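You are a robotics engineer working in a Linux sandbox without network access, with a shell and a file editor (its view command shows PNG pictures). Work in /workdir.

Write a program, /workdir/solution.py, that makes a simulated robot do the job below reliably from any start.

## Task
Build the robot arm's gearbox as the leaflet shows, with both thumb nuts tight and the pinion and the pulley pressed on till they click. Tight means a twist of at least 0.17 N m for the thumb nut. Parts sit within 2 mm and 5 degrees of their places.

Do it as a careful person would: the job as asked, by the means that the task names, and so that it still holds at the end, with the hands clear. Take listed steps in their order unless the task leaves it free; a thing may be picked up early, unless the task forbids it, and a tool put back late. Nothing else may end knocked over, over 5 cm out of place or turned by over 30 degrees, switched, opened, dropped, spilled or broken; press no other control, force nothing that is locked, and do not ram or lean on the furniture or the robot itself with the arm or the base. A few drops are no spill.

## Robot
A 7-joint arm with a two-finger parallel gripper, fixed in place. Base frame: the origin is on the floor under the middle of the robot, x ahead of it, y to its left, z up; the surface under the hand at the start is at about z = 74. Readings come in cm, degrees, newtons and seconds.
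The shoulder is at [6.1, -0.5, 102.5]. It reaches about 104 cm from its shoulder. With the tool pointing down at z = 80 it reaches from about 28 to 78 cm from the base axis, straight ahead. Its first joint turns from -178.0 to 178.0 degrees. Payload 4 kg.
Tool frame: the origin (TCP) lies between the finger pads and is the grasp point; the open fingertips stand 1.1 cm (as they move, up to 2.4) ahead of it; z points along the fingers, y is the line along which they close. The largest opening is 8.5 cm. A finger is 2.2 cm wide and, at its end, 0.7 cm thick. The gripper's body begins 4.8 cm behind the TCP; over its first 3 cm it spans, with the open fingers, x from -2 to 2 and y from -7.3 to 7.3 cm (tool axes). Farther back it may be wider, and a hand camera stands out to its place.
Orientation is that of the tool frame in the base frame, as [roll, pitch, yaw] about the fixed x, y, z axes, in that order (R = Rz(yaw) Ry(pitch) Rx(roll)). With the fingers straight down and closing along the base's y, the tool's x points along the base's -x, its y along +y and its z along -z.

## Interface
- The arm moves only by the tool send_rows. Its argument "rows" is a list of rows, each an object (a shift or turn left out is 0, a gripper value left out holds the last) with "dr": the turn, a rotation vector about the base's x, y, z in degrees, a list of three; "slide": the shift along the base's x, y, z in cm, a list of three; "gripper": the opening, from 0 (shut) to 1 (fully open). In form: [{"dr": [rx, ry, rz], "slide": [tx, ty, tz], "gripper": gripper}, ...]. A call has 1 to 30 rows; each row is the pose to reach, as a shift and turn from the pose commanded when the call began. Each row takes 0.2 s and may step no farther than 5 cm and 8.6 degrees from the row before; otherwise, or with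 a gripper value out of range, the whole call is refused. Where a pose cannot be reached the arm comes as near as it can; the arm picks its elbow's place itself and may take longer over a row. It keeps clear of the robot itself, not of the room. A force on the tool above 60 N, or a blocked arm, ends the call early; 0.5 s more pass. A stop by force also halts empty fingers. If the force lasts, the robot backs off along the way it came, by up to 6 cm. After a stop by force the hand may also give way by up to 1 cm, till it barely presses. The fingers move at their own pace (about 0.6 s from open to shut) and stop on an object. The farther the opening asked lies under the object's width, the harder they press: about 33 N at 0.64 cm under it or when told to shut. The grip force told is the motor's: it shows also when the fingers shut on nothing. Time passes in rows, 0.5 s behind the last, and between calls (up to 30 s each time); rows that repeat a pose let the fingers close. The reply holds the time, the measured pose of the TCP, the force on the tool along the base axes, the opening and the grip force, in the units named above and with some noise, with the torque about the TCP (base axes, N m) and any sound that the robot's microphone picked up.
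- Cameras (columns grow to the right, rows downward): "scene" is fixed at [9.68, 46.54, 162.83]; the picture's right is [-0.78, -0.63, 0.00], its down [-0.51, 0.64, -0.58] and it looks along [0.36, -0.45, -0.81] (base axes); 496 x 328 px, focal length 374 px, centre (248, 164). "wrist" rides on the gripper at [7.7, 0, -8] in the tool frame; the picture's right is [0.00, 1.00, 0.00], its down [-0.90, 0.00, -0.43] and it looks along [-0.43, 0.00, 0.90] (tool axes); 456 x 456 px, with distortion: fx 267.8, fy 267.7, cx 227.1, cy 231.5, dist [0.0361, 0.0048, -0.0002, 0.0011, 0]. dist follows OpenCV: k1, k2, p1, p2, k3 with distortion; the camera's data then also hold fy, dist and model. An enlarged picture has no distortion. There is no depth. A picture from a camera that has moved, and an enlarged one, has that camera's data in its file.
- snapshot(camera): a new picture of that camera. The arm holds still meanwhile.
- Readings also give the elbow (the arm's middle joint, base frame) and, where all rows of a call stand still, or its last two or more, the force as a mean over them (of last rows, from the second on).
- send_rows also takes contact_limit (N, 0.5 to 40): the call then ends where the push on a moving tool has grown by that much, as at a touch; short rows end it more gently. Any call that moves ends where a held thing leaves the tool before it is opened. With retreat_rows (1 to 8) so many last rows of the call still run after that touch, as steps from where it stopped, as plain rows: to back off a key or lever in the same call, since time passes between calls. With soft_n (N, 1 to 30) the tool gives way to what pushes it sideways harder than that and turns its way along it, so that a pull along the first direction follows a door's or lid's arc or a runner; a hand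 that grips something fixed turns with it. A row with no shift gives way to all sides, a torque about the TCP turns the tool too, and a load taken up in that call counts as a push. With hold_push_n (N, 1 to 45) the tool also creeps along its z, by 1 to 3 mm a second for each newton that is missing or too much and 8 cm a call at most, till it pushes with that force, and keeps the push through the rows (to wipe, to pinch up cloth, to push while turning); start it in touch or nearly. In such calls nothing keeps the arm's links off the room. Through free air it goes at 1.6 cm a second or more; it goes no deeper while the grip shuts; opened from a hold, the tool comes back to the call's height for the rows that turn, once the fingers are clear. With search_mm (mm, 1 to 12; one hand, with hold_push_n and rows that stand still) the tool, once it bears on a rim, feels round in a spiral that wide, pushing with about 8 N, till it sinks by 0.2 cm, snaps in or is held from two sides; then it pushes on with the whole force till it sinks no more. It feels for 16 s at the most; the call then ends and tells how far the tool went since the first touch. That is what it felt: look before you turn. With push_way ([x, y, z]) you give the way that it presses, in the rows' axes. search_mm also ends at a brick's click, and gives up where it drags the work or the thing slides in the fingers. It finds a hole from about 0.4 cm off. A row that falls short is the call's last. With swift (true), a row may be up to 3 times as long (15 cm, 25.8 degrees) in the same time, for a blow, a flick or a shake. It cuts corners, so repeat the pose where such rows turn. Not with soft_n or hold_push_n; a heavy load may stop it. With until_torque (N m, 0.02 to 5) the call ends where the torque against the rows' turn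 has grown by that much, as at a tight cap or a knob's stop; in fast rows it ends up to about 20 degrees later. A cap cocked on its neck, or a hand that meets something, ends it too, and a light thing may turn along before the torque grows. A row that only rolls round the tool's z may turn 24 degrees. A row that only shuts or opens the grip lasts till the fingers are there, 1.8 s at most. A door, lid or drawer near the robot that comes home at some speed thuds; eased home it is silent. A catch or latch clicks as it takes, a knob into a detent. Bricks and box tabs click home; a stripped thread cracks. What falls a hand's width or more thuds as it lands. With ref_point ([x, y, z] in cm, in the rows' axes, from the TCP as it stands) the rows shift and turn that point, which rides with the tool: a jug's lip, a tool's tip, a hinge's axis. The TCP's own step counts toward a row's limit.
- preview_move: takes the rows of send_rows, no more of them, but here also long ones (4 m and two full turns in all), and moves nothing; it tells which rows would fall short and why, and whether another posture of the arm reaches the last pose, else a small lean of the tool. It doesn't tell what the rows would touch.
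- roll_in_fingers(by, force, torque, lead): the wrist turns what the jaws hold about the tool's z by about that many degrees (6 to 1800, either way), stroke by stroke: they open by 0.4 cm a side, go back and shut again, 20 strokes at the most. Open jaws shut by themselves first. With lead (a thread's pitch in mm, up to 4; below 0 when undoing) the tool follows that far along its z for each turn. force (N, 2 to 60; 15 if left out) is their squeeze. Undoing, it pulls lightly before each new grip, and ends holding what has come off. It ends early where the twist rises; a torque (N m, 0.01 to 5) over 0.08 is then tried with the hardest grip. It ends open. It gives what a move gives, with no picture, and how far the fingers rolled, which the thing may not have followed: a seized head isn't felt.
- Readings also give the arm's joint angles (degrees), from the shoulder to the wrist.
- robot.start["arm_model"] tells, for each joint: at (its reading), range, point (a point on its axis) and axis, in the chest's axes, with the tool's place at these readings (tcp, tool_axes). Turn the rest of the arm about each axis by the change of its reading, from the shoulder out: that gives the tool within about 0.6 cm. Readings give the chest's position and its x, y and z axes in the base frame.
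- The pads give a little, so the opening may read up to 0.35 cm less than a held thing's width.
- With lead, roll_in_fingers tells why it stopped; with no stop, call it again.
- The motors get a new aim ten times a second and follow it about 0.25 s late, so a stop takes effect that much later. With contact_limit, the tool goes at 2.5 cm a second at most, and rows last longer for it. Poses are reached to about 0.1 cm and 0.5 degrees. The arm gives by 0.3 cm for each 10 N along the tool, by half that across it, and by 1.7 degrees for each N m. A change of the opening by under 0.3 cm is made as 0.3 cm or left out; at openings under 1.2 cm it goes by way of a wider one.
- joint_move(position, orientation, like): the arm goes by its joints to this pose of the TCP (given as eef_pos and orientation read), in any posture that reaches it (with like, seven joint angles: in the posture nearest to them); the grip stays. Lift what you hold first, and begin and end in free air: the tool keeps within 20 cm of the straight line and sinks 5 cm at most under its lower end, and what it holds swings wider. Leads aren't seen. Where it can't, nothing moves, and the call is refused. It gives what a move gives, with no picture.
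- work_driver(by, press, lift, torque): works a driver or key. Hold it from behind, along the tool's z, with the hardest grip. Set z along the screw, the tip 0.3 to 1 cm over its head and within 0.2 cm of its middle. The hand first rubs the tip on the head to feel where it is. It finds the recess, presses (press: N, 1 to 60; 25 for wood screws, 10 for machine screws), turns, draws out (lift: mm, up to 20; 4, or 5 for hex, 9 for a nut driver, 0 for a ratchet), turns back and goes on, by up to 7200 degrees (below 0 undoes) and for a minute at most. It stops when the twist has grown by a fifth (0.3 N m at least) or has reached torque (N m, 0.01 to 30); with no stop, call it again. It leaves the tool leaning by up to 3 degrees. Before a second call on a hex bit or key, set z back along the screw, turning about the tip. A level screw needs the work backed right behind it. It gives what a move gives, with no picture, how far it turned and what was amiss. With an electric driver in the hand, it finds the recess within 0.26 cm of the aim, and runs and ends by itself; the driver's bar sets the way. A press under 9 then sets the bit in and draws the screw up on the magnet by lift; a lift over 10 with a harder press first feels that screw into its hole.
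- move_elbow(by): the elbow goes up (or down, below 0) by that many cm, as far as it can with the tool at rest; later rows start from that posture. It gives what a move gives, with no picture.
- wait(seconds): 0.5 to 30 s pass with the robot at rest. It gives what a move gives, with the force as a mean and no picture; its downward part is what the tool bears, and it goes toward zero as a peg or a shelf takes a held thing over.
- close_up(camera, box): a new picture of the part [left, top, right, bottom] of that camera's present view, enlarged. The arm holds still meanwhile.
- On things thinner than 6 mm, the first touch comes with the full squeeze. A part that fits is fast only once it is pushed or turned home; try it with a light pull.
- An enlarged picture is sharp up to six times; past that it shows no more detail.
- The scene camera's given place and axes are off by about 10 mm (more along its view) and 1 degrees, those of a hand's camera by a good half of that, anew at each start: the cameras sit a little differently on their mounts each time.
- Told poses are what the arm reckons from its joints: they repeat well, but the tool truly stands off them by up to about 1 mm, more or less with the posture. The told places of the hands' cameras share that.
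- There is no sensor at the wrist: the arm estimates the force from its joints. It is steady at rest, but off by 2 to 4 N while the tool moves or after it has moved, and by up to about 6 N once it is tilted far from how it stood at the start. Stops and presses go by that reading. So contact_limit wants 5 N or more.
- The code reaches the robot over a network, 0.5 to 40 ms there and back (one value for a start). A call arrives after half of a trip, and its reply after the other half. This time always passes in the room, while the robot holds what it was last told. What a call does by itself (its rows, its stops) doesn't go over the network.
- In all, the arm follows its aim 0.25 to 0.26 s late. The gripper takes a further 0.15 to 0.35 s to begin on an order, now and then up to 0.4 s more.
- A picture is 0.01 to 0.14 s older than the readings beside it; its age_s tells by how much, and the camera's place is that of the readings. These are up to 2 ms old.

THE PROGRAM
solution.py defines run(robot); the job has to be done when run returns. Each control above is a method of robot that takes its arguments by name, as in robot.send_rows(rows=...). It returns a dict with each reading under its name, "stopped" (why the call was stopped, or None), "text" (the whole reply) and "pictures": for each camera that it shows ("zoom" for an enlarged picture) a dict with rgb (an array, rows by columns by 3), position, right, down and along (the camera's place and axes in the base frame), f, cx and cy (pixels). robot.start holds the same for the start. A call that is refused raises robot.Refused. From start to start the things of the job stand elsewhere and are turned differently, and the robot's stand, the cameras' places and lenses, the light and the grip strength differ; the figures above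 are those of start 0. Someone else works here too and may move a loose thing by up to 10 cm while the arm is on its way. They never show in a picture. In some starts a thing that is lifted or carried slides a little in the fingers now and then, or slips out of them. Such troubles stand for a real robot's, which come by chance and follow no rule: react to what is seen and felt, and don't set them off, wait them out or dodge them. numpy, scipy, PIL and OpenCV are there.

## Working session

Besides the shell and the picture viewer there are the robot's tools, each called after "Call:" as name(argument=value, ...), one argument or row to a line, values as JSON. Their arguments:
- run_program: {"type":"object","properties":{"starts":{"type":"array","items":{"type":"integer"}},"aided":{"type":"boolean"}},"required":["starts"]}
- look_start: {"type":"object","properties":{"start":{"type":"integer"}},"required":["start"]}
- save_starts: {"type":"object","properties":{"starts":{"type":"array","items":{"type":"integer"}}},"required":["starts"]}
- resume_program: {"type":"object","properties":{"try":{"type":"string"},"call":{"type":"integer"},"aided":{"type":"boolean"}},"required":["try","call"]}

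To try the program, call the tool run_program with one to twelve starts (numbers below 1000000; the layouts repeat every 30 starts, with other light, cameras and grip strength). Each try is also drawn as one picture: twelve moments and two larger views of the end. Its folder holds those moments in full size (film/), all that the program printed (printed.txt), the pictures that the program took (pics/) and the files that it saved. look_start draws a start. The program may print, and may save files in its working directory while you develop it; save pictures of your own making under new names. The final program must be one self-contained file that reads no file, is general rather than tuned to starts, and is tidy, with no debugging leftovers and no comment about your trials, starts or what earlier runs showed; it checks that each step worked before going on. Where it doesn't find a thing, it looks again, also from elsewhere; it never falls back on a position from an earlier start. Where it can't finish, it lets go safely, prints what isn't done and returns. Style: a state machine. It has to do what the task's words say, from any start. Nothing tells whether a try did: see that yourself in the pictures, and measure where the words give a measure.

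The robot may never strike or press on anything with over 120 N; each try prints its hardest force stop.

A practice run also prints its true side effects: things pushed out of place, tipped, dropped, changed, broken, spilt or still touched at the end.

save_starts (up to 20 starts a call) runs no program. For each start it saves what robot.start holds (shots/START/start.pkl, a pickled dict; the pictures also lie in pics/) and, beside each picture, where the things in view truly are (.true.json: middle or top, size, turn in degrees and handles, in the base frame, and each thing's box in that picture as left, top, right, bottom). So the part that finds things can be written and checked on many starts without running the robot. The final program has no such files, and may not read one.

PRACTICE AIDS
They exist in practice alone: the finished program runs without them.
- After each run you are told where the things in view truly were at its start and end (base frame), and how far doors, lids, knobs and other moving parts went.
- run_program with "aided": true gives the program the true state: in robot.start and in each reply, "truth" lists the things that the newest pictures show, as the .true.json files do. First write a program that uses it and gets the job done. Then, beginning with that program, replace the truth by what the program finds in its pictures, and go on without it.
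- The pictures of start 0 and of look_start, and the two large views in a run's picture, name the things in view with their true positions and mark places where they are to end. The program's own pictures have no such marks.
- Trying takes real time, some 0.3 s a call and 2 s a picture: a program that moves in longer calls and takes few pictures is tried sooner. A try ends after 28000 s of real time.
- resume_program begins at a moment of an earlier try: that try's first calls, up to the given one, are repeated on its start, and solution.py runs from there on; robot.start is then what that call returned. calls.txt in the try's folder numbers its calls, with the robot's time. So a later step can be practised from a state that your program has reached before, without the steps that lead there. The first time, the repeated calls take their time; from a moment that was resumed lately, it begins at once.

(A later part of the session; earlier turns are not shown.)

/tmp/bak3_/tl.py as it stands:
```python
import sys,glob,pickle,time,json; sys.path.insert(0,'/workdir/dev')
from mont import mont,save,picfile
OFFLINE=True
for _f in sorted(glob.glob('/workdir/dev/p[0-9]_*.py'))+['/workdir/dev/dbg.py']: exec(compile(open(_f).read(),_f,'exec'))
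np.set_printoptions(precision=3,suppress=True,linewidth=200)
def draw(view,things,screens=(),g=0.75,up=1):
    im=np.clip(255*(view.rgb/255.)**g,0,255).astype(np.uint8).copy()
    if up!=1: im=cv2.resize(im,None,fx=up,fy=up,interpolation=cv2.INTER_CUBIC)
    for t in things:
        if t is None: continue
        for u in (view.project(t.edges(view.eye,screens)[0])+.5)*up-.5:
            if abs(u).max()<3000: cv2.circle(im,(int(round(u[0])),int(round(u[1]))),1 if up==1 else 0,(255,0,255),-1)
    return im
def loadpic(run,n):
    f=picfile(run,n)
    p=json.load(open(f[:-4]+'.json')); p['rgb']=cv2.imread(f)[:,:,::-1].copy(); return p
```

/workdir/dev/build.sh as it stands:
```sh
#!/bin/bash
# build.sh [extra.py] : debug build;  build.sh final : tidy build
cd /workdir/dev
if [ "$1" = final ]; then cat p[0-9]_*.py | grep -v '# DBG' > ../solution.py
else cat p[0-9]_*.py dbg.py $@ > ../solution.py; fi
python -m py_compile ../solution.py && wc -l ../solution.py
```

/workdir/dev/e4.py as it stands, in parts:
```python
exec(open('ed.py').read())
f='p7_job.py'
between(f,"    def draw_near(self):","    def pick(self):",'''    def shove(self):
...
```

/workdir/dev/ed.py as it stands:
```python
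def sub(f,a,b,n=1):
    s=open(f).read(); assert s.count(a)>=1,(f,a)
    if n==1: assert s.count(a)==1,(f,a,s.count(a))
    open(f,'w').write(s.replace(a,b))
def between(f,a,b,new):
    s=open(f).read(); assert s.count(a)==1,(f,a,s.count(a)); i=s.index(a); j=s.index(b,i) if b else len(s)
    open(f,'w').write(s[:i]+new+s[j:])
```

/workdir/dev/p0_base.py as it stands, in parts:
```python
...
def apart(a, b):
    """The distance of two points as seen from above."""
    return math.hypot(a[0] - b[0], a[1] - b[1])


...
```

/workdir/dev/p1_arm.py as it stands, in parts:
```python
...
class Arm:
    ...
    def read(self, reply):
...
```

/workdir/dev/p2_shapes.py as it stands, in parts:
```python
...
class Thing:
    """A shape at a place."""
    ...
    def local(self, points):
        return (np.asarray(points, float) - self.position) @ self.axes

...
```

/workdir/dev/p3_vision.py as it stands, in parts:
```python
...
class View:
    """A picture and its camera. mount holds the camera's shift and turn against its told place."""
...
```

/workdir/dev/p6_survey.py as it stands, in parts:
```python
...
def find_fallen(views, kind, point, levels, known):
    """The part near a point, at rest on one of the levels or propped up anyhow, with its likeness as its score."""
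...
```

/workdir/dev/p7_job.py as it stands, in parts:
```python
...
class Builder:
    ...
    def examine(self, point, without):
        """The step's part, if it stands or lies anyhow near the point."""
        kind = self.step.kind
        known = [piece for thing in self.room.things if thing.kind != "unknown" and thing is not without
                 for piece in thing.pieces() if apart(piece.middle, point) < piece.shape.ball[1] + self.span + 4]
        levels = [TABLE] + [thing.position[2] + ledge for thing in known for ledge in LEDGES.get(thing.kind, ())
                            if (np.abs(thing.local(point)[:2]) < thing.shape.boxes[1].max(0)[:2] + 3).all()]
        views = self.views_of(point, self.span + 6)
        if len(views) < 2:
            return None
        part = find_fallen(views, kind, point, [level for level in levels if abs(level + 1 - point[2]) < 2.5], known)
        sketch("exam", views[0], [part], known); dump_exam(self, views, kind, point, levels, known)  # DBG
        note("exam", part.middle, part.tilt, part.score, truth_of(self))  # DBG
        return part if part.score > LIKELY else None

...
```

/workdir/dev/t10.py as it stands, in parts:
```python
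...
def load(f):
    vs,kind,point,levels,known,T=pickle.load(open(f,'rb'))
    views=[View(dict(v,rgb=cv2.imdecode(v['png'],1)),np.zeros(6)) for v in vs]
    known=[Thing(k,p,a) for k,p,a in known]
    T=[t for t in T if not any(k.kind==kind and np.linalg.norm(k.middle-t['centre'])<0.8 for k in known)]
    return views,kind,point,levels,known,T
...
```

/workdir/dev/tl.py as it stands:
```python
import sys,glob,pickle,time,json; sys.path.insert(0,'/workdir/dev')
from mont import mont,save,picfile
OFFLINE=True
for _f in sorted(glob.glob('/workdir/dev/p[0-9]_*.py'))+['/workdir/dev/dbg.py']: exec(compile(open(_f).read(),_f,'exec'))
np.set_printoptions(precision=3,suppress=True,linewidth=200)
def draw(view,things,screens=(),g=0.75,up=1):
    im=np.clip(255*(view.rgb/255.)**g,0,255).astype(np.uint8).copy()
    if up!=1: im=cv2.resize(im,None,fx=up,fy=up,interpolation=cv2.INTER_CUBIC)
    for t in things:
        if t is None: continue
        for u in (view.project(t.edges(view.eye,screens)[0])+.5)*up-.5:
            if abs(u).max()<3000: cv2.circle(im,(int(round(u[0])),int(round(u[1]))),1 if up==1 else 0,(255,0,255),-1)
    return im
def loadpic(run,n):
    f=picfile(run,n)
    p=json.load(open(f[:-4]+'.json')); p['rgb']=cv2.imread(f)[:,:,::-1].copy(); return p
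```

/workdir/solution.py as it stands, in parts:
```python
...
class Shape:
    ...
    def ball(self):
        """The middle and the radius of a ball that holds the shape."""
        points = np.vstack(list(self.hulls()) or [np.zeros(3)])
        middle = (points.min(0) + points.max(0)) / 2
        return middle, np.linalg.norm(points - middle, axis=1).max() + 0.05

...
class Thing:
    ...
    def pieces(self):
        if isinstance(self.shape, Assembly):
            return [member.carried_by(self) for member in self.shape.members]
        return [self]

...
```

```bash
cd /workdir/dev; cat > z1.py <<'EOF'
exec(open('/workdir/dev/tl.py').read())
note=lambda *a:None
cv2.setNumThreads(1)
files=[]
for f in sorted(glob.glob('/workdir/runs/*/e*.pkl')):
    try: vs,kind,point,levels,known,T=pickle.load(open(f,'rb'))
    except Exception as e: continue
    if any(k[0]=='leaflet' for k in known):
        L=[Thing(*k) for k in known if k[0]=='leaflet'][0]
        loc=L.local(point)
        files.append((f,kind,loc,T,point))
print(len(files))
for f,kind,loc,T,point in files:
    d=min([apart(t['centre'],point) for t in T]+[99])
    print(f.split('runs/')[1],kind,loc.round(1),round(d,1))
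EOF
timeout 300 python z1.py
```

```text
225
029_start60/e122.pkl axle [ -8.  -23.6  -5.3] 8.0
029_start60/e129.pkl axle [-13.  -23.4  -5.2] 6.1
029_start60/e215.pkl axle [ -3.1 -24.   -5.5] 0.9
029_start60/e342.pkl long spacer [ -8.1 -23.7  -5.4] 15.7
029_start60/e349.pkl long spacer [-13.  -23.4  -5.2] 19.3
029_start60/e357.pkl long spacer [ -3.1 -24.   -5.6] 13.0
029_start60/e368.pkl long spacer [  2.9 -11.   -5.2] 0.1
029_start60/e457.pkl double gear [-12.8 -15.4  -7.8] 0.8
029_start60/e526.pkl short spacer [-13.  -23.4  -5.2] 1.8
029_start60/e588.pkl pillar [-18.  -23.2  -5. ] 2.3
029_start60/e749.pkl pulley [ -2.9 -26.4  -1.5] 1.7
029_start60/e767.pkl pulley [-2.1 -8.6 -4.1] 99
029_start63/e137.pkl axle [ -6.1 -25.6  -6.6] 3.8
029_start63/e144.pkl axle [ -1.1 -25.5  -6.5] 1.3
029_start63/e224.pkl axle [ -1.1 -25.5  -6.5] 2.5
029_start63/e311.pkl axle [ -1.1 -25.4  -6.5] 0.9
029_start63/e376.pkl short spacer [ -1.  -25.6  -6.6] 1.7
029_start63/e386.pkl short spacer [ -1.  -25.6  -6.6] 1.7
029_start63/e395.pkl short spacer [ -1.  -25.6  -6.6] 1.7
029_start63/e405.pkl short spacer [ -1.  -25.6  -6.6] 1.7
029_start63/e413.pkl short spacer [ -6.  -25.6  -6.6] 4.1
029_start63/e420.pkl short spacer [  4.  -25.5  -6.5] 6.2
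029_start63/e453.pkl short spacer [-9.3 -5.7 -1. ] 20.1
029_start63/e460.pkl short spacer [-14.3  -6.1  -1.2] 22.0
029_start63/e466.pkl short spacer [-19.3  -6.5  -1.5] 24.8
029_start63/e522.pkl short spacer [-24.3  -6.9  -1.7] 28.2
029_start63/e531.pkl short spacer [ -1.  -25.6  -6.6] 1.7
029_start63/e538.pkl short spacer [ -6.  -25.6  -6.6] 4.1
029_start63/e546.pkl short spacer [  4.  -25.5  -6.5] 6.2
029_start63/e579.pkl short spacer [-9.3 -5.7 -1. ] 20.1
029_start63/e585.pkl short spacer [-14.3  -6.1  -1.2] 22.0
029_start63/e591.pkl short spacer [-19.3  -6.5  -1.5] 24.8
029_start63/e645.pkl short spacer [-24.3  -6.9  -1.7] 28.2
029_start63/e656.pkl short spacer [ -1.  -25.6  -6.6] 1.7
029_start63/e665.pkl short spacer [ -6.  -25.6  -6.6] 4.1
029_start63/e673.pkl short spacer [  4.  -25.5  -6.5] 6.2
029_start63/e705.pkl short spacer [-9.3 -5.7 -1. ] 20.1
029_start63/e711.pkl short spacer [-14.3  -6.1  -1.2] 22.0
029_start63/e718.pkl short spacer [-19.3  -6.5  -1.5] 24.8
029_start63/e772.pkl short spacer [-24.3  -6.9  -1.7] 28.2
029_start63/e783.pkl short spacer [ -1.  -25.6  -6.6] 1.7
029_start63/e791.pkl short spacer [ -6.  -25.6  -6.6] 4.1
029_start63/e798.pkl short spacer [  4.  -25.5  -6.5] 6.2
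029_start63/e830.pkl short spacer [-9.3 -5.7 -1. ] 20.1
029_start63/e836.pkl short spacer [-14.3  -6.1  -1.2] 22.0
029_start63/e842.pkl short spacer [-19.3  -6.5  -1.5] 24.8
029_start63/e896.pkl short spacer [-24.3  -6.9  -1.7] 28.2
029_start65/e738.pkl pulley [  1.9 -29.2  -3.5] 99
029_start65/e745.pkl pulley [  1.9 -26.8  -7.5] 99
029_start65/e868.pkl pulley [  1.9 -26.8  -7.5] 99
029_start65/e896.pkl pulley [  1.9 -29.2  -3.5] 99
029_start66/e389.pkl long spacer [-17.5 -10.3  -4.7] 30.5
029_start68/e163.pkl axle [-20.3 -15.6  -8.2] 0.4
029_start68/e184.pkl axle [-21.9 -15.9  -8.3] 0.2
029_start68/e545.pkl output gear [ 6.4 -9.1 -4.2] 43.9
029_start68/e559.pkl output gear [-22.2 -13.3  -5.6] 38.0
029_start68/e634.pkl output gear [-17.2 -13.5  -5.8] 36.5
029_start68/e641.pkl output gear [-12.3 -13.8  -5.9] 35.6
029_start68/e648.pkl output gear [ -7.3 -14.   -6. ] 35.4
029_start68/e656.pkl output gear [ 16.8 -18.4  -7.7] 41.1
029_start68/e663.pkl output gear [ 11.  -19.6  -8.5] 36.3
029_start68/e673.pkl output gear [ 6.6 -9.  -4.2] 44.0
029_start68/e765.pkl pillar [-19.3 -18.   -9.6] 0.1
029_start70/e176.pkl double gear [ 6.8 -6.9 -2.9] 0.1
029_start70/e183.pkl double gear [  3.7 -17.5  -1.9] 9.2
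029_start70/e189.pkl double gear [  8.7 -17.4  -1.8] 8.8
029_start70/e195.pkl double gear [ -1.3 -17.5  -1.9] 12.0
029_start70/e209.pkl double gear [ 3.7 -5.4 -0.8] 3.9
029_start70/e279.pkl short spacer [ -2.2 -22.4 -12.4] 99
029_start70/e320.pkl long spacer [25.7 -5.9 -2.3] 13.7
029_start70/e327.pkl long spacer [12.2 -7.9 -3.4] 0.1
029_start70/e365.pkl long spacer [25.5 -6.  -2.4] 31.7
029_start70/e372.pkl long spacer [ -6.3 -17.6  -1.9] 2.9
029_start70/e452.pkl double gear [ -1.3 -17.5  -1.9] 99
029_start70/e459.pkl double gear [ -6.3 -17.6  -1.9] 99
029_start70/e466.pkl double gear [  3.7 -17.5  -1.9] 99
029_start70/e477.pkl double gear [  8.7 -17.4  -1.8] 99
029_start70/e484.pkl double gear [-1.3 -5.5 -0.9] 99
029_start70/e491.pkl double gear [-6.3 -5.7 -1. ] 99
029_start70/e499.pkl double gear [ 3.7 -5.4 -0.8] 99
029_start70/e506.pkl double gear [ 8.7 -5.2 -0.7] 99
029_start70/e514.pkl double gear [ 21.3 -20.   -8.4] 99
029_start70/e642.pkl double gear [-6.3 -5.7 -1. ] 99
029_start70/e649.pkl double gear [-1.3 -5.5 -0.9] 99
029_start70/e656.pkl double gear [ 3.7 -5.4 -0.8] 99
029_start70/e663.pkl double gear [ 8.7 -5.2 -0.7] 99
029_start70/e671.pkl double gear [ 21.3 -20.   -8.4] 99
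029_start70/e684.pkl double gear [  8.7 -17.4  -1.8] 99
029_start70/e691.pkl double gear [  3.7 -17.5  -1.9] 99
029_start70/e698.pkl double gear [ -1.3 -17.5  -1.9] 99
029_start70/e705.pkl double gear [ -6.3 -17.6  -1.9] 99
030_start48/e342.pkl bridge [ -2.6 -11.   -5.8] 0.1
034_start46/e374.pkl thumb nut [14.3 -7.9 -3.4] 0.1
034_start46/e398.pkl thumb nut [ 11.2 -12.4  -6.4] 0.1
034_start68/e205.pkl long spacer [ 17.4 -11.4  -5.5] 0.0
034_start68/e226.pkl long spacer [ 7.7 -9.4 -4.4] 36.2
034_start68/e436.pkl thumb nut [-10.8 -13.3  -7. ] 0.1
036_start42/e433.pkl bearing [  2.6 -27.   -2. ] 1.7
036_start42/e440.pkl bearing [  2.6 -24.6  -6.1] 1.7
036_start42/e474.pkl bearing [  3.1 -22.7   0.5] 6.4
036_start42/e481.pkl bearing [  3.1 -20.4  -3.5] 6.4
036_start42/e669.pkl bearing [  3.1 -20.4  -3.5] 6.4
036_start42/e676.pkl bearing [  2.6 -24.6  -6.1] 1.7
036_start42/e697.pkl bearing [  3.1 -22.7   0.5] 6.4
036_start42/e704.pkl bearing [  2.6 -27.   -2. ] 1.7
036_start42/e809.pkl bearing [  3.1 -20.4  -3.5] 6.4
036_start42/e817.pkl bearing [  2.6 -24.6  -6.1] 1.7
036_start42/e839.pkl bearing [  3.1 -22.7   0.5] 6.4
036_start42/e846.pkl bearing [  2.6 -27.   -2. ] 1.7
036_start69/e265.pkl output gear [-32.3  -9.4  -3.1] 0.1
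036_start72/e335.pkl bridge [-28.  -28.  -15.7] 0.2
036_start72/e354.pkl bridge [ -6.4 -23.7 -13.2] 0.2
036_start72/e381.pkl bridge [-27.5 -28.7 -16.1] 0.2
039_start12/e1049.pkl bearing [17.9 -1.3 -0.2] 0.1
039_start12/e106.pkl short spacer [15.4 -1.4  0.3] 0.4
039_start12/e126.pkl short spacer [15.5 -1.3  0.4] 0.7
039_start12/e136.pkl short spacer [15.5 -1.3  0.4] 0.7
039_start12/e145.pkl short spacer [15.4 -1.3  0.4] 0.6
039_start12/e161.pkl short spacer [  4.2 -20.2  -3.5] 22.0
039_start12/e167.pkl short spacer [-8.7 -5.1 -0.7] 24.6
039_start12/e235.pkl short spacer [  3.8 -24.5  -6. ] 26.6
039_start12/e256.pkl short spacer [ -9.  -18.   -8.3] 31.3
039_start12/e263.pkl short spacer [ -8.9 -13.7  -5.7] 28.3
039_start12/e269.pkl short spacer [-8.8 -9.4 -3.2] 26.1
039_start12/e293.pkl short spacer [15.4 -1.3  0.4] 0.6
039_start12/e309.pkl short spacer [  4.2 -20.2  -3.5] 22.0
039_start12/e315.pkl short spacer [-8.7 -5.1 -0.7] 24.6
039_start12/e382.pkl short spacer [  3.8 -24.5  -6. ] 26.6
039_start12/e403.pkl short spacer [ -9.  -18.   -8.3] 31.3
039_start12/e410.pkl short spacer [ -8.9 -13.7  -5.7] 28.3
039_start12/e416.pkl short spacer [-8.8 -9.4 -3.2] 26.1
039_start12/e473.pkl long spacer [-17.4  -1.6   0.2] 0.7
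039_start12/e564.pkl pillar [14.2 -1.6  0.2] 0.7
039_start12/e583.pkl pillar [14.7 -1.7  0.2] 0.7
039_start12/e607.pkl pillar [ 16.5 -19.  -10. ] 0.2
039_start12/e676.pkl thumb nut [-13.7  -1.    0.2] 0.2
039_start12/e698.pkl thumb nut [-14.   -1.2   0.1] 0.1
039_start12/e770.pkl short spacer [-15.9  -1.5   0.3] 0.5
039_start12/e791.pkl short spacer [-8.7 -5.1 -0.7] 8.4
039_start12/e803.pkl short spacer [-8.8 -9.4 -3.2] 11.9
039_start12/e811.pkl short spacer [ -8.9 -13.7  -5.7] 16.2
039_start12/e819.pkl short spacer [ -9.  -18.   -8.3] 20.8
039_start12/e884.pkl short spacer [  4.2 -20.2  -3.5] 22.8
039_start12/e891.pkl short spacer [  3.8 -24.5  -6. ] 27.4
039_start12/e960.pkl pinion [-15.3  -1.2   0.1] 0.2
039_start12/e980.pkl pinion [-15.5  -7.2  -3.4] 0.2
039_start2/e104.pkl short spacer [ 1.  -1.4  0.4] 0.5
039_start2/e151.pkl short spacer [22.6 -9.8 -4.6] 0.1
039_start2/e218.pkl long spacer [15.  -1.4  0.3] 0.6
039_start2/e239.pkl long spacer [ 14.6 -12.4  -6.1] 12.3
039_start2/e246.pkl long spacer [24.1 -5.5 -2.1] 0.2
039_start2/e312.pkl pillar [-0.3 -1.9  0. ] 0.5
039_start2/e360.pkl thumb nut [-3.2 -3.6 -0.9] 20.8
039_start2/e428.pkl short spacer [ 5.7 -1.4  0.4] 0.3
039_start2/e537.pkl pinion [ 9.5 -1.   0.2] 0.1
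039_start2/e556.pkl pinion [ 9.6 -4.9 -2.1] 0.1
039_start2/e612.pkl bearing [15.7 -1.1 -0.1] 0.1
039_start27/e104.pkl short spacer [14.6 -1.4  0.4] 0.5
039_start27/e210.pkl pillar [  3.  -13.7  -6.8] 0.1
039_start27/e234.pkl pillar [ 11.8 -14.9  -6.6] 99
039_start27/e303.pkl short spacer [15.5 -1.4  0.3] 0.5
039_start27/e404.pkl bearing [15.6 -1.3 -0.2] 0.0
039_start27/e425.pkl bearing [  2.8 -12.6  -6.8] 0.0
039_start9/e105.pkl short spacer [-4.4 -1.2  0.4] 0.5
039_start9/e114.pkl short spacer [-4.3 -1.2  0.4] 0.5
039_start9/e123.pkl short spacer [-4.2 -1.2  0.4] 0.5
039_start9/e137.pkl short spacer [-4.5 -1.4  0.3] 0.7
039_start9/e147.pkl short spacer [ -3.7 -12.3  -5. ] 12.8
039_start9/e154.pkl short spacer [ -8.7 -12.3  -5. ] 13.4
039_start9/e161.pkl short spacer [  1.3 -12.4  -5.1] 14.0
039_start9/e168.pkl short spacer [  6.3 -12.4  -5.1] 16.7
039_start9/e175.pkl short spacer [ -2.  -25.1  -6.6] 24.7
039_start9/e182.pkl short spacer [ -7.  -25.2  -6.7] 24.8
039_start9/e249.pkl short spacer [  3.  -25.1  -6.6] 25.2
039_start9/e256.pkl short spacer [  8.  -25.   -6.5] 21.4
039_start9/e312.pkl long spacer [-19.2  -1.5   0.3] 0.5
039_start9/e335.pkl long spacer [-21.  -15.8  -8.3] 25.8
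039_start9/e412.pkl pillar [10.2 -1.5  0.3] 0.5
039_start9/e433.pkl pillar [10.8 -1.6  0.2] 0.4
039_start9/e453.pkl pillar [13.2 -4.7 -1.6] 0.2
039_start9/e507.pkl thumb nut [-14.   -2.8  -0.8] 39.1
039_start9/e578.pkl short spacer [ 7.2 -1.3  0.4] 0.3
039_start9/e655.pkl pinion [ 4.7 -4.6 -1.6] 0.1
039_start9/e722.pkl bearing [-13.5  -1.2  -0.1] 0.1
039_start9/e743.pkl bearing [-14.8  -1.1  -0.1] 0.1
041_start12/e083.pkl short spacer [ 15.  -10.8  -5.6] 0.1
041_start12/e123.pkl short spacer [-17.9  -1.5   0.3] 0.5
041_start12/e138.pkl short spacer [-9.5 -9.5 -3.2] 12.5
041_start12/e145.pkl short spacer [ -9.6 -13.8  -5.7] 16.4
041_start12/e151.pkl short spacer [-9.3 -5.1 -0.7] 9.5
041_start12/e159.pkl short spacer [ -9.7 -18.1  -8.2] 20.8
041_start12/e225.pkl short spacer [  3.6 -20.2  -3.4] 28.4
041_start12/e232.pkl short spacer [  3.1 -24.5  -5.9] 29.4
041_start12/e290.pkl axle [11.1 -7.1 -3. ] 0.2
041_start12/e399.pkl thumb nut [16.6 -1.   0.2] 0.2
041_start12/e468.pkl short spacer [17.6 -1.3  0.4] 0.5
041_start12/e490.pkl short spacer [17.9 -1.   0.1] 0.1
041_start12/e576.pkl pillar [15.8 -2.5 -0.3] 99
041_start14/e103.pkl short spacer [-16.1  -1.4   0.3] 0.5
041_start14/e251.pkl long spacer [-18.5  -1.8   0.1] 0.6
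041_start14/e278.pkl long spacer [-15.1 -18.2  -9.3] 0.1
041_start14/e320.pkl thumb nut [-12.3  -2.9  -0.9] 43.1
041_start14/e393.pkl pulley [-19.1  -3.4  -1.1] 99
041_start14/e462.pkl pillar [-9.3 -1.5  0.3] 0.5
041_start14/e484.pkl pillar [-16.9  -3.1  -0.7] 25.3
041_start5/e103.pkl short spacer [-10.9  -1.3   0.4] 0.4
041_start5/e196.pkl axle [-13.9  -4.4  -1.4] 0.2
041_start5/e255.pkl long spacer [ 14.8 -15.4  -8. ] 36.1
041_start5/e261.pkl long spacer [-18.6  -3.9  -1.1] 0.1
041_start5/e337.pkl thumb nut [-14.8  -3.5  -0.9] 32.4
041_start5/e406.pkl pulley [-12.5  -3.   -1. ] 99
041_start5/e466.pkl pillar [-15.5  -4.8  -1.7] 0.1
041_start8/e105.pkl short spacer [14.3 -1.3  0.4] 0.4
041_start8/e212.pkl axle [-13.2  -1.2   0.5] 0.4
041_start8/e232.pkl axle [-13.3  -1.3   0.4] 0.2
041_start8/e335.pkl long spacer [ 0.7 -1.3  0.4] 0.3
041_start8/e355.pkl long spacer [ 0.9 -1.4  0.3] 0.2
041_start8/e374.pkl long spacer [ 0.9 -1.4  0.4] 0.1
041_start8/e394.pkl long spacer [ 0.6 -1.6  0.2] 0.1
041_start8/e413.pkl long spacer [ 0.6 -3.1 -0.6] 0.1
041_start8/e502.pkl thumb nut [18.5 -3.5 -0.9] 99
041_start8/e571.pkl short spacer [-16.1  -1.3   0.4] 99
041_start8/e593.pkl short spacer [  2.3 -13.7  -7.3] 99
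041_start8/e646.pkl pulley [-18.   -1.4   0.1] 99
041_start8/e705.pkl pillar [11.9 -4.9 -0.7] 99
```

```bash
cd /workdir/dev; cat > z2.py <<'EOF'
exec(open('/workdir/dev/tl.py').read())
note=lambda *a:None
cv2.setNumThreads(1)
def load(f):
    vs,kind,point,levels,known,T=pickle.load(open(f,'rb'))
    views=[]
    for v in vs:
        v=dict(v); v['rgb']=cv2.imdecode(v['png'],1); views.append(View(v,np.zeros(6)))
    return views,kind,point,levels,[Thing(*k) for k in known],T
if __name__=='__main__':
    part=int(sys.argv[1]); n=0
    for f in sorted(glob.glob('/workdir/runs/*/e*.pkl')):
        try: vs,kind,point,levels,known,T=pickle.load(open(f,'rb'))
        except Exception: continue
        L=[Thing(*k) for k in known if k[0]=='leaflet']
        if not L or L[0].local(point)[1]<-6.2 or '029_' in f and '63' in f and int(f[-7:-4])>470: continue
        n+=1
        if n%2!=part: continue
        views,kind,point,levels,known,T=load(f)
        lv=[l for l in levels if abs(l+1-point[2])<2.5]
        out=[]
        for kn in (known,[k for k in known if k.kind!='leaflet']):
            p=find_fallen(views,kind,point,lv,kn)
            d=min([np.linalg.norm(np.array(t['centre'])-p.middle) for t in T]+[99])
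            out.append('%.2f tilt %3.0f d %5.2f'%(p.score,p.tilt,d))
        print(f.split('runs/')[1],kind.ljust(13),' | '.join(out),[t['tilt'] for t in T if apart(t['centre'],point)<3],flush=True)
EOF
(timeout 560 python z2.py 0 > /tmp/z2_0.txt &  timeout 560 python z2.py 1 > /tmp/z2_1.txt; wait); sort /tmp/z2_0.txt /tmp/z2_1.txt
```

```text
029_start63/e453.pkl short spacer  -0.41 tilt  29 d 22.00 | -0.41 tilt  29 d 22.00 []
029_start63/e460.pkl short spacer  -0.43 tilt   0 d 22.99 | -0.43 tilt   0 d 22.99 []
029_start70/e209.pkl double gear   0.69 tilt 102 d  0.27 | 0.69 tilt 102 d  0.27 []
029_start70/e320.pkl long spacer   0.10 tilt  90 d 13.59 | 0.10 tilt  90 d 13.59 []
029_start70/e365.pkl long spacer   0.11 tilt  90 d 32.51 | 0.11 tilt  90 d 32.51 []
029_start70/e484.pkl double gear   -0.25 tilt 102 d 99.00 | -0.23 tilt 102 d 99.00 []
029_start70/e491.pkl double gear   -0.20 tilt 119 d 99.00 | -0.20 tilt 119 d 99.00 []
029_start70/e499.pkl double gear   -0.31 tilt 118 d 99.00 | -0.29 tilt 115 d 99.00 []
029_start70/e506.pkl double gear   -0.28 tilt 112 d 99.00 | -0.27 tilt  90 d 99.00 []
029_start70/e642.pkl double gear   -0.24 tilt 120 d 99.00 | -0.24 tilt 120 d 99.00 []
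029_start70/e649.pkl double gear   -0.26 tilt 102 d 99.00 | -0.24 tilt 102 d 99.00 []
029_start70/e656.pkl double gear   -0.21 tilt 106 d 99.00 | -0.27 tilt 115 d 99.00 []
039_start12/e1049.pkl bearing       1.09 tilt   0 d  0.07 | 1.10 tilt   0 d  0.07 [0]
039_start12/e106.pkl short spacer  0.86 tilt  90 d  0.09 | 0.89 tilt  90 d  0.09 [90]
039_start12/e126.pkl short spacer  0.77 tilt  90 d  0.15 | 0.77 tilt  90 d  0.15 [90]
039_start12/e136.pkl short spacer  0.88 tilt  90 d  0.09 | 0.90 tilt  90 d  0.09 [90]
039_start12/e145.pkl short spacer  0.82 tilt  90 d  0.15 | 0.82 tilt  90 d  0.15 [90]
039_start12/e167.pkl short spacer  -0.33 tilt  10 d 25.18 | -0.33 tilt  10 d 25.18 []
039_start12/e293.pkl short spacer  0.88 tilt  90 d  0.11 | 0.89 tilt  90 d  0.11 [90]
039_start12/e315.pkl short spacer  -0.33 tilt  15 d 25.21 | -0.33 tilt  15 d 25.21 []
039_start12/e473.pkl long spacer   0.81 tilt  90 d  0.16 | 0.82 tilt  90 d  0.16 [90]
039_start12/e564.pkl pillar        0.99 tilt  90 d  0.09 | 0.98 tilt  90 d  0.09 [90]
039_start12/e583.pkl pillar        0.97 tilt  90 d  0.14 | 0.95 tilt  90 d  0.14 [90]
039_start12/e676.pkl thumb nut     1.10 tilt   0 d  0.11 | 1.11 tilt   0 d  0.11 [0]
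039_start12/e698.pkl thumb nut     1.10 tilt   0 d  0.07 | 1.11 tilt   0 d  0.07 [0]
039_start12/e770.pkl short spacer  0.80 tilt  90 d  0.11 | 0.80 tilt  90 d  0.12 [90]
039_start12/e791.pkl short spacer  -0.32 tilt  12 d 10.10 | -0.32 tilt  12 d 10.10 []
039_start12/e960.pkl pinion        1.17 tilt   0 d  0.09 | 1.18 tilt   0 d  0.09 [0]
039_start2/e104.pkl short spacer  0.70 tilt  89 d  0.06 | 0.72 tilt  89 d  0.06 [90]
039_start2/e218.pkl long spacer   0.94 tilt  90 d  0.06 | 0.97 tilt  90 d  0.06 [90]
039_start2/e246.pkl long spacer   0.98 tilt  90 d  0.07 | 0.98 tilt  90 d  0.07 [90]
039_start2/e312.pkl pillar        0.72 tilt  90 d  0.03 | 0.73 tilt  90 d  0.04 [90]
039_start2/e360.pkl thumb nut     1.03 tilt  48 d 20.59 | 1.03 tilt  48 d 20.59 []
039_start2/e428.pkl short spacer  0.79 tilt  90 d  0.06 | 0.81 tilt  90 d  0.06 [90]
039_start2/e537.pkl pinion        1.05 tilt   0 d  0.10 | 1.05 tilt   0 d  0.10 [0]
039_start2/e556.pkl pinion        1.11 tilt   0 d  0.09 | 1.11 tilt   0 d  0.09 [0]
039_start2/e612.pkl bearing       0.96 tilt   0 d  0.08 | 0.97 tilt   0 d  0.08 [0]
039_start27/e104.pkl short spacer  0.85 tilt  90 d  0.07 | 0.85 tilt  90 d  0.07 [90]
039_start27/e303.pkl short spacer  0.80 tilt  90 d  0.06 | 0.82 tilt  90 d  0.06 [90]
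039_start27/e404.pkl bearing       0.91 tilt   0 d  0.03 | 0.92 tilt   0 d  0.03 [0]
039_start9/e105.pkl short spacer  0.64 tilt  89 d  0.09 | 0.74 tilt  90 d  0.04 [90]
039_start9/e114.pkl short spacer  0.70 tilt  90 d  0.04 | 0.71 tilt  90 d  0.17 [90]
039_start9/e123.pkl short spacer  0.78 tilt  90 d  0.10 | 0.78 tilt  90 d  0.10 [90]
039_start9/e137.pkl short spacer  0.73 tilt  90 d  0.07 | 0.77 tilt  90 d  0.08 [90]
039_start9/e312.pkl long spacer   0.85 tilt  89 d  0.12 | 0.87 tilt  89 d  0.12 [90]
039_start9/e412.pkl pillar        0.87 tilt  90 d  0.11 | 0.87 tilt  90 d  0.11 [90]
039_start9/e433.pkl pillar        0.80 tilt  90 d  0.08 | 0.82 tilt  90 d  0.08 [90]
039_start9/e453.pkl pillar        0.84 tilt  90 d  0.09 | 0.84 tilt  90 d  0.09 [90]
039_start9/e507.pkl thumb nut     1.25 tilt   1 d 39.07 | 1.25 tilt   1 d 39.07 []
039_start9/e578.pkl short spacer  0.81 tilt  90 d  0.10 | 0.83 tilt  90 d  0.10 [90]
039_start9/e655.pkl pinion        0.90 tilt  90 d  0.07 | 0.90 tilt  90 d  0.07 [90]
039_start9/e722.pkl bearing       0.99 tilt   0 d  0.10 | 1.00 tilt   0 d  0.10 [0]
039_start9/e743.pkl bearing       0.91 tilt   1 d  0.16 | 0.92 tilt   1 d  0.16 [0]
041_start12/e123.pkl short spacer  0.52 tilt  72 d  0.26 | 0.80 tilt  89 d  0.11 [90]
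041_start12/e151.pkl short spacer  -0.32 tilt  22 d 10.98 | -0.32 tilt  22 d 10.98 []
041_start12/e399.pkl thumb nut     1.11 tilt   0 d  0.10 | 1.13 tilt   0 d  0.10 [0]
041_start12/e468.pkl short spacer  0.87 tilt  90 d  0.07 | 0.88 tilt  90 d  0.07 [90]
041_start12/e490.pkl short spacer  1.08 tilt   0 d  0.09 | 1.10 tilt   0 d  0.09 [180]
041_start12/e576.pkl pillar        0.89 tilt  90 d 99.00 | 0.89 tilt  90 d 99.00 []
041_start14/e103.pkl short spacer  0.80 tilt  89 d  0.16 | 0.82 tilt  89 d  0.16 [90]
041_start14/e251.pkl long spacer   0.87 tilt  90 d  0.10 | 0.86 tilt  90 d  0.10 [90]
041_start14/e320.pkl thumb nut     1.02 tilt   0 d 43.08 | 1.02 tilt   0 d 43.08 []
041_start14/e393.pkl pulley        1.03 tilt   1 d 99.00 | 1.03 tilt   1 d 99.00 []
041_start14/e462.pkl pillar        0.79 tilt  90 d  0.12 | 0.80 tilt  90 d  0.12 [90]
041_start14/e484.pkl pillar        -0.29 tilt  58 d 26.91 | -0.29 tilt  58 d 26.91 []
041_start5/e103.pkl short spacer  0.80 tilt  90 d  0.08 | 0.81 tilt  90 d  0.08 [90]
041_start5/e196.pkl axle          0.91 tilt  90 d  0.09 | 0.91 tilt  90 d  0.09 [90]
041_start5/e261.pkl long spacer   0.66 tilt  90 d  0.11 | 0.66 tilt  90 d  0.11 [90]
041_start5/e337.pkl thumb nut     0.96 tilt  49 d 32.35 | 0.96 tilt  49 d 32.35 []
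041_start5/e406.pkl pulley        1.04 tilt   1 d 99.00 | 1.04 tilt   1 d 99.00 []
041_start5/e466.pkl pillar        0.73 tilt  90 d  0.04 | 0.73 tilt  90 d  0.04 [90]
041_start8/e105.pkl short spacer  0.93 tilt  90 d  0.13 | 0.95 tilt  90 d  0.13 [90]
041_start8/e212.pkl axle          1.14 tilt  90 d  0.11 | 1.18 tilt  90 d  0.12 [90]
041_start8/e232.pkl axle          1.02 tilt  90 d  0.11 | 1.13 tilt  90 d  0.08 [90]
041_start8/e335.pkl long spacer   1.01 tilt  90 d  0.16 | 1.02 tilt  90 d  0.16 [90]
041_start8/e355.pkl long spacer   0.99 tilt  90 d  0.10 | 1.05 tilt  90 d  0.10 [90]
041_start8/e374.pkl long spacer   0.96 tilt  90 d  0.12 | 1.01 tilt  90 d  0.12 [90]
041_start8/e394.pkl long spacer   1.08 tilt  90 d  0.14 | 1.08 tilt  90 d  0.14 [90]
041_start8/e413.pkl long spacer   1.09 tilt  90 d  0.12 | 1.09 tilt  90 d  0.12 [90]
041_start8/e502.pkl thumb nut     0.98 tilt  48 d 99.00 | 0.98 tilt  48 d 99.00 []
041_start8/e571.pkl short spacer  0.82 tilt  90 d 99.00 | 0.84 tilt  90 d 99.00 []
041_start8/e646.pkl pulley        1.07 tilt   1 d 99.00 | 1.06 tilt   1 d 99.00 []
041_start8/e705.pkl pillar        0.91 tilt   0 d 99.00 | 0.91 tilt   0 d 99.00 []
```

```bash
cd /workdir/dev; python - <<'EOF'
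exec(open('ed.py').read())
sub('p7_job.py','''        known = [piece for thing in self.room.things if thing.kind != "unknown" and thing is not without
                 for piece in thing.pieces() if apart(piece.middle, point) < piece.shape.ball[1] + self.span + 4]
''','''        known = [piece for thing in self.room.things
                 if thing.kind not in ("unknown", "leaflet") and thing is not without
                 for piece in thing.pieces() if apart(piece.middle, point) < piece.shape.ball[1] + self.span + 4]
''')
EOF
./build.sh final; python /tmp/unused.py; awk 'length>120' ../solution.py; grep -n "DBG\|note(\|sketch(\|truth\|open(" ../solution.py; cp ../solution.py final_v2.py; mkdir -p bak6; cp p[0-9]_*.py dbg.py bak6/; md5sum ../solution.py; diff final_v1.py final_v2.py
```

```text
2109 ../solution.py
once __post_init__
attrs never read set()
undefined set()
8aeabdd370a8c6311dab59dfde6b60fe  ../solution.py
549c549
<     "leaflet": Shape().slab((-22, -0.4, 0), (22, 0.4, 31)),
---
>     "leaflet": Shape().slab((-22, -0.2, 0), (22, 0.4, 31)),
959a960
> FULL_COVER, EDGE_COVER = 0.6, 0.35
960a962,963
> # The hand's lean in a drag, and which edge of the fingertips lies on the part.
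> DRAGS = ((0, 0), (0, 1), (0, -1), (12, -1), (-12, 1), (24, -1), (-24, 1), (36, -1), (46, -1), (10, 0.6), (20, 0.3))
1008c1011
< def finger_place(part, marks, axes, leans):
---
> def finger_places(part, marks, axes, leans):
1011c1014
<     Gives the place and the share of the marks that is covered.
---
>     Gives the fullest hold and one with either edge of the fingers, each as cost and place.
1016c1019,1020
<     cover = np.clip(np.minimum(1.1 - np.abs(depths[..., 0]), depths[..., 2]) / 0.3, 0, 1).mean(1)
---
>     share = np.clip(np.minimum(1.1 - np.abs(depths[..., 0]), depths[..., 2]) / 0.3, 0, 1).mean(1)
>     cover = share * 2 * np.linalg.norm(marks[0] - middle)
1018,1019c1022,1027
<     best = np.argmax(cover - 20 * first - 0.9 * last - 0.05 * np.linalg.norm(shifts, axis=1))
<     return middle + axes @ shifts[best], cover[best]
---
>     merit = share - 20 * first - 0.9 * last - 0.05 * np.linalg.norm(shifts, axis=1)
>     outward = shifts @ axes.T @ np.cross(axes[:, 1], UP)
>     for side, wanted in ((0, FULL_COVER), (1, EDGE_COVER), (-1, EDGE_COVER)):
>         best = np.argmax(merit + 5 * np.minimum(cover, wanted) + 1.5 * side * outward)
>         if cover[best] > 0.07:
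>             yield 0.5 * abs(side) + last[best] - min(cover[best], 0.8), middle + axes @ shifts[best]
1045,1047c1053,1054
<         tips, cover = finger_place(part, marks, axes, (lean, last_lean))
<         if cover * (high - low) > 0.07:
<             yield cost + abs(lean) / 150 - min(cover * (high - low), 0.5), tips, yaw, lean, width
---
>         for extra, tips in finger_places(part, marks, axes, (lean, last_lean)):
>             yield cost + extra + abs(lean) / 150, tips, yaw, lean, width
1063c1070,1072
<         """Rows of point and the berth that it is given."""
---
>         """Rows of point and the berth that it is given. The leaflet gets one above its foot."""
>         clouds = [(thing.world(thing.shape.cloud), float(thing.kind == "leaflet"))
>                   for thing in self.things if thing not in without]
1065,1066c1074
<             np.insert(thing.world(thing.shape.cloud), 3, 0.8 * (thing.kind == "leaflet"), axis=1)
<             for thing in self.things if thing not in without])
---
>             np.column_stack([points, np.clip((points[:, 2] - TABLE - 3) / 4, 0, berth)]) for points, berth in clouds])
1144c1152
<         for lean, edge in ((0, 0), (0, 1), (0, -1), (12, -1), (-12, 1), (24, -1), (-24, 1), (36, -1), (46, -1)):
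---
>         for lean, edge in DRAGS:
1593a1602,1610
>     def sightings(self, part):
>         """How often the search has found the part at this place."""
>         return sum(apart(part.middle, old.middle) < 1.5 for old in self.finds)
> 
>     def varied(self, ways, part):
>         """The ways to get at a part, with those put last that have failed at this place."""
>         tried = max(self.sightings(part) - 1, 0) % max(len(ways), 1)
>         return ways[tried:] + ways[:tried]
> 
1596c1613
<         grasps = self.room.grasps(part, lambda yaw: self.can_lay(yaw - part.yaw))
---
>         grasps = self.varied(self.room.grasps(part, lambda yaw: self.can_lay(yaw - part.yaw)), part)
1643c1660,1661
<         known = [piece for thing in self.room.things if thing.kind != "unknown" and thing is not without
---
>         known = [piece for thing in self.room.things
>                  if thing.kind not in ("unknown", "leaflet") and thing is not without
1811,1812c1829,1830
<                 failures = sum(apart(part.middle, old.middle) < 1.5 for old in self.finds)
<                 finds.append(((0.7 if part is seeming else part.score) - 0.08 * far - 0.07 * failures, part))
---
>                 doubt = 0.08 * far + 0.07 * self.sightings(part)
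>                 finds.append(((0.7 if part is seeming else part.score) - doubt, part))
1830c1848
<         for (position, yaw, lean), shift in self.room.shoves(part):
---
>         for (position, yaw, lean), shift in self.varied(self.room.shoves(part), part):
```

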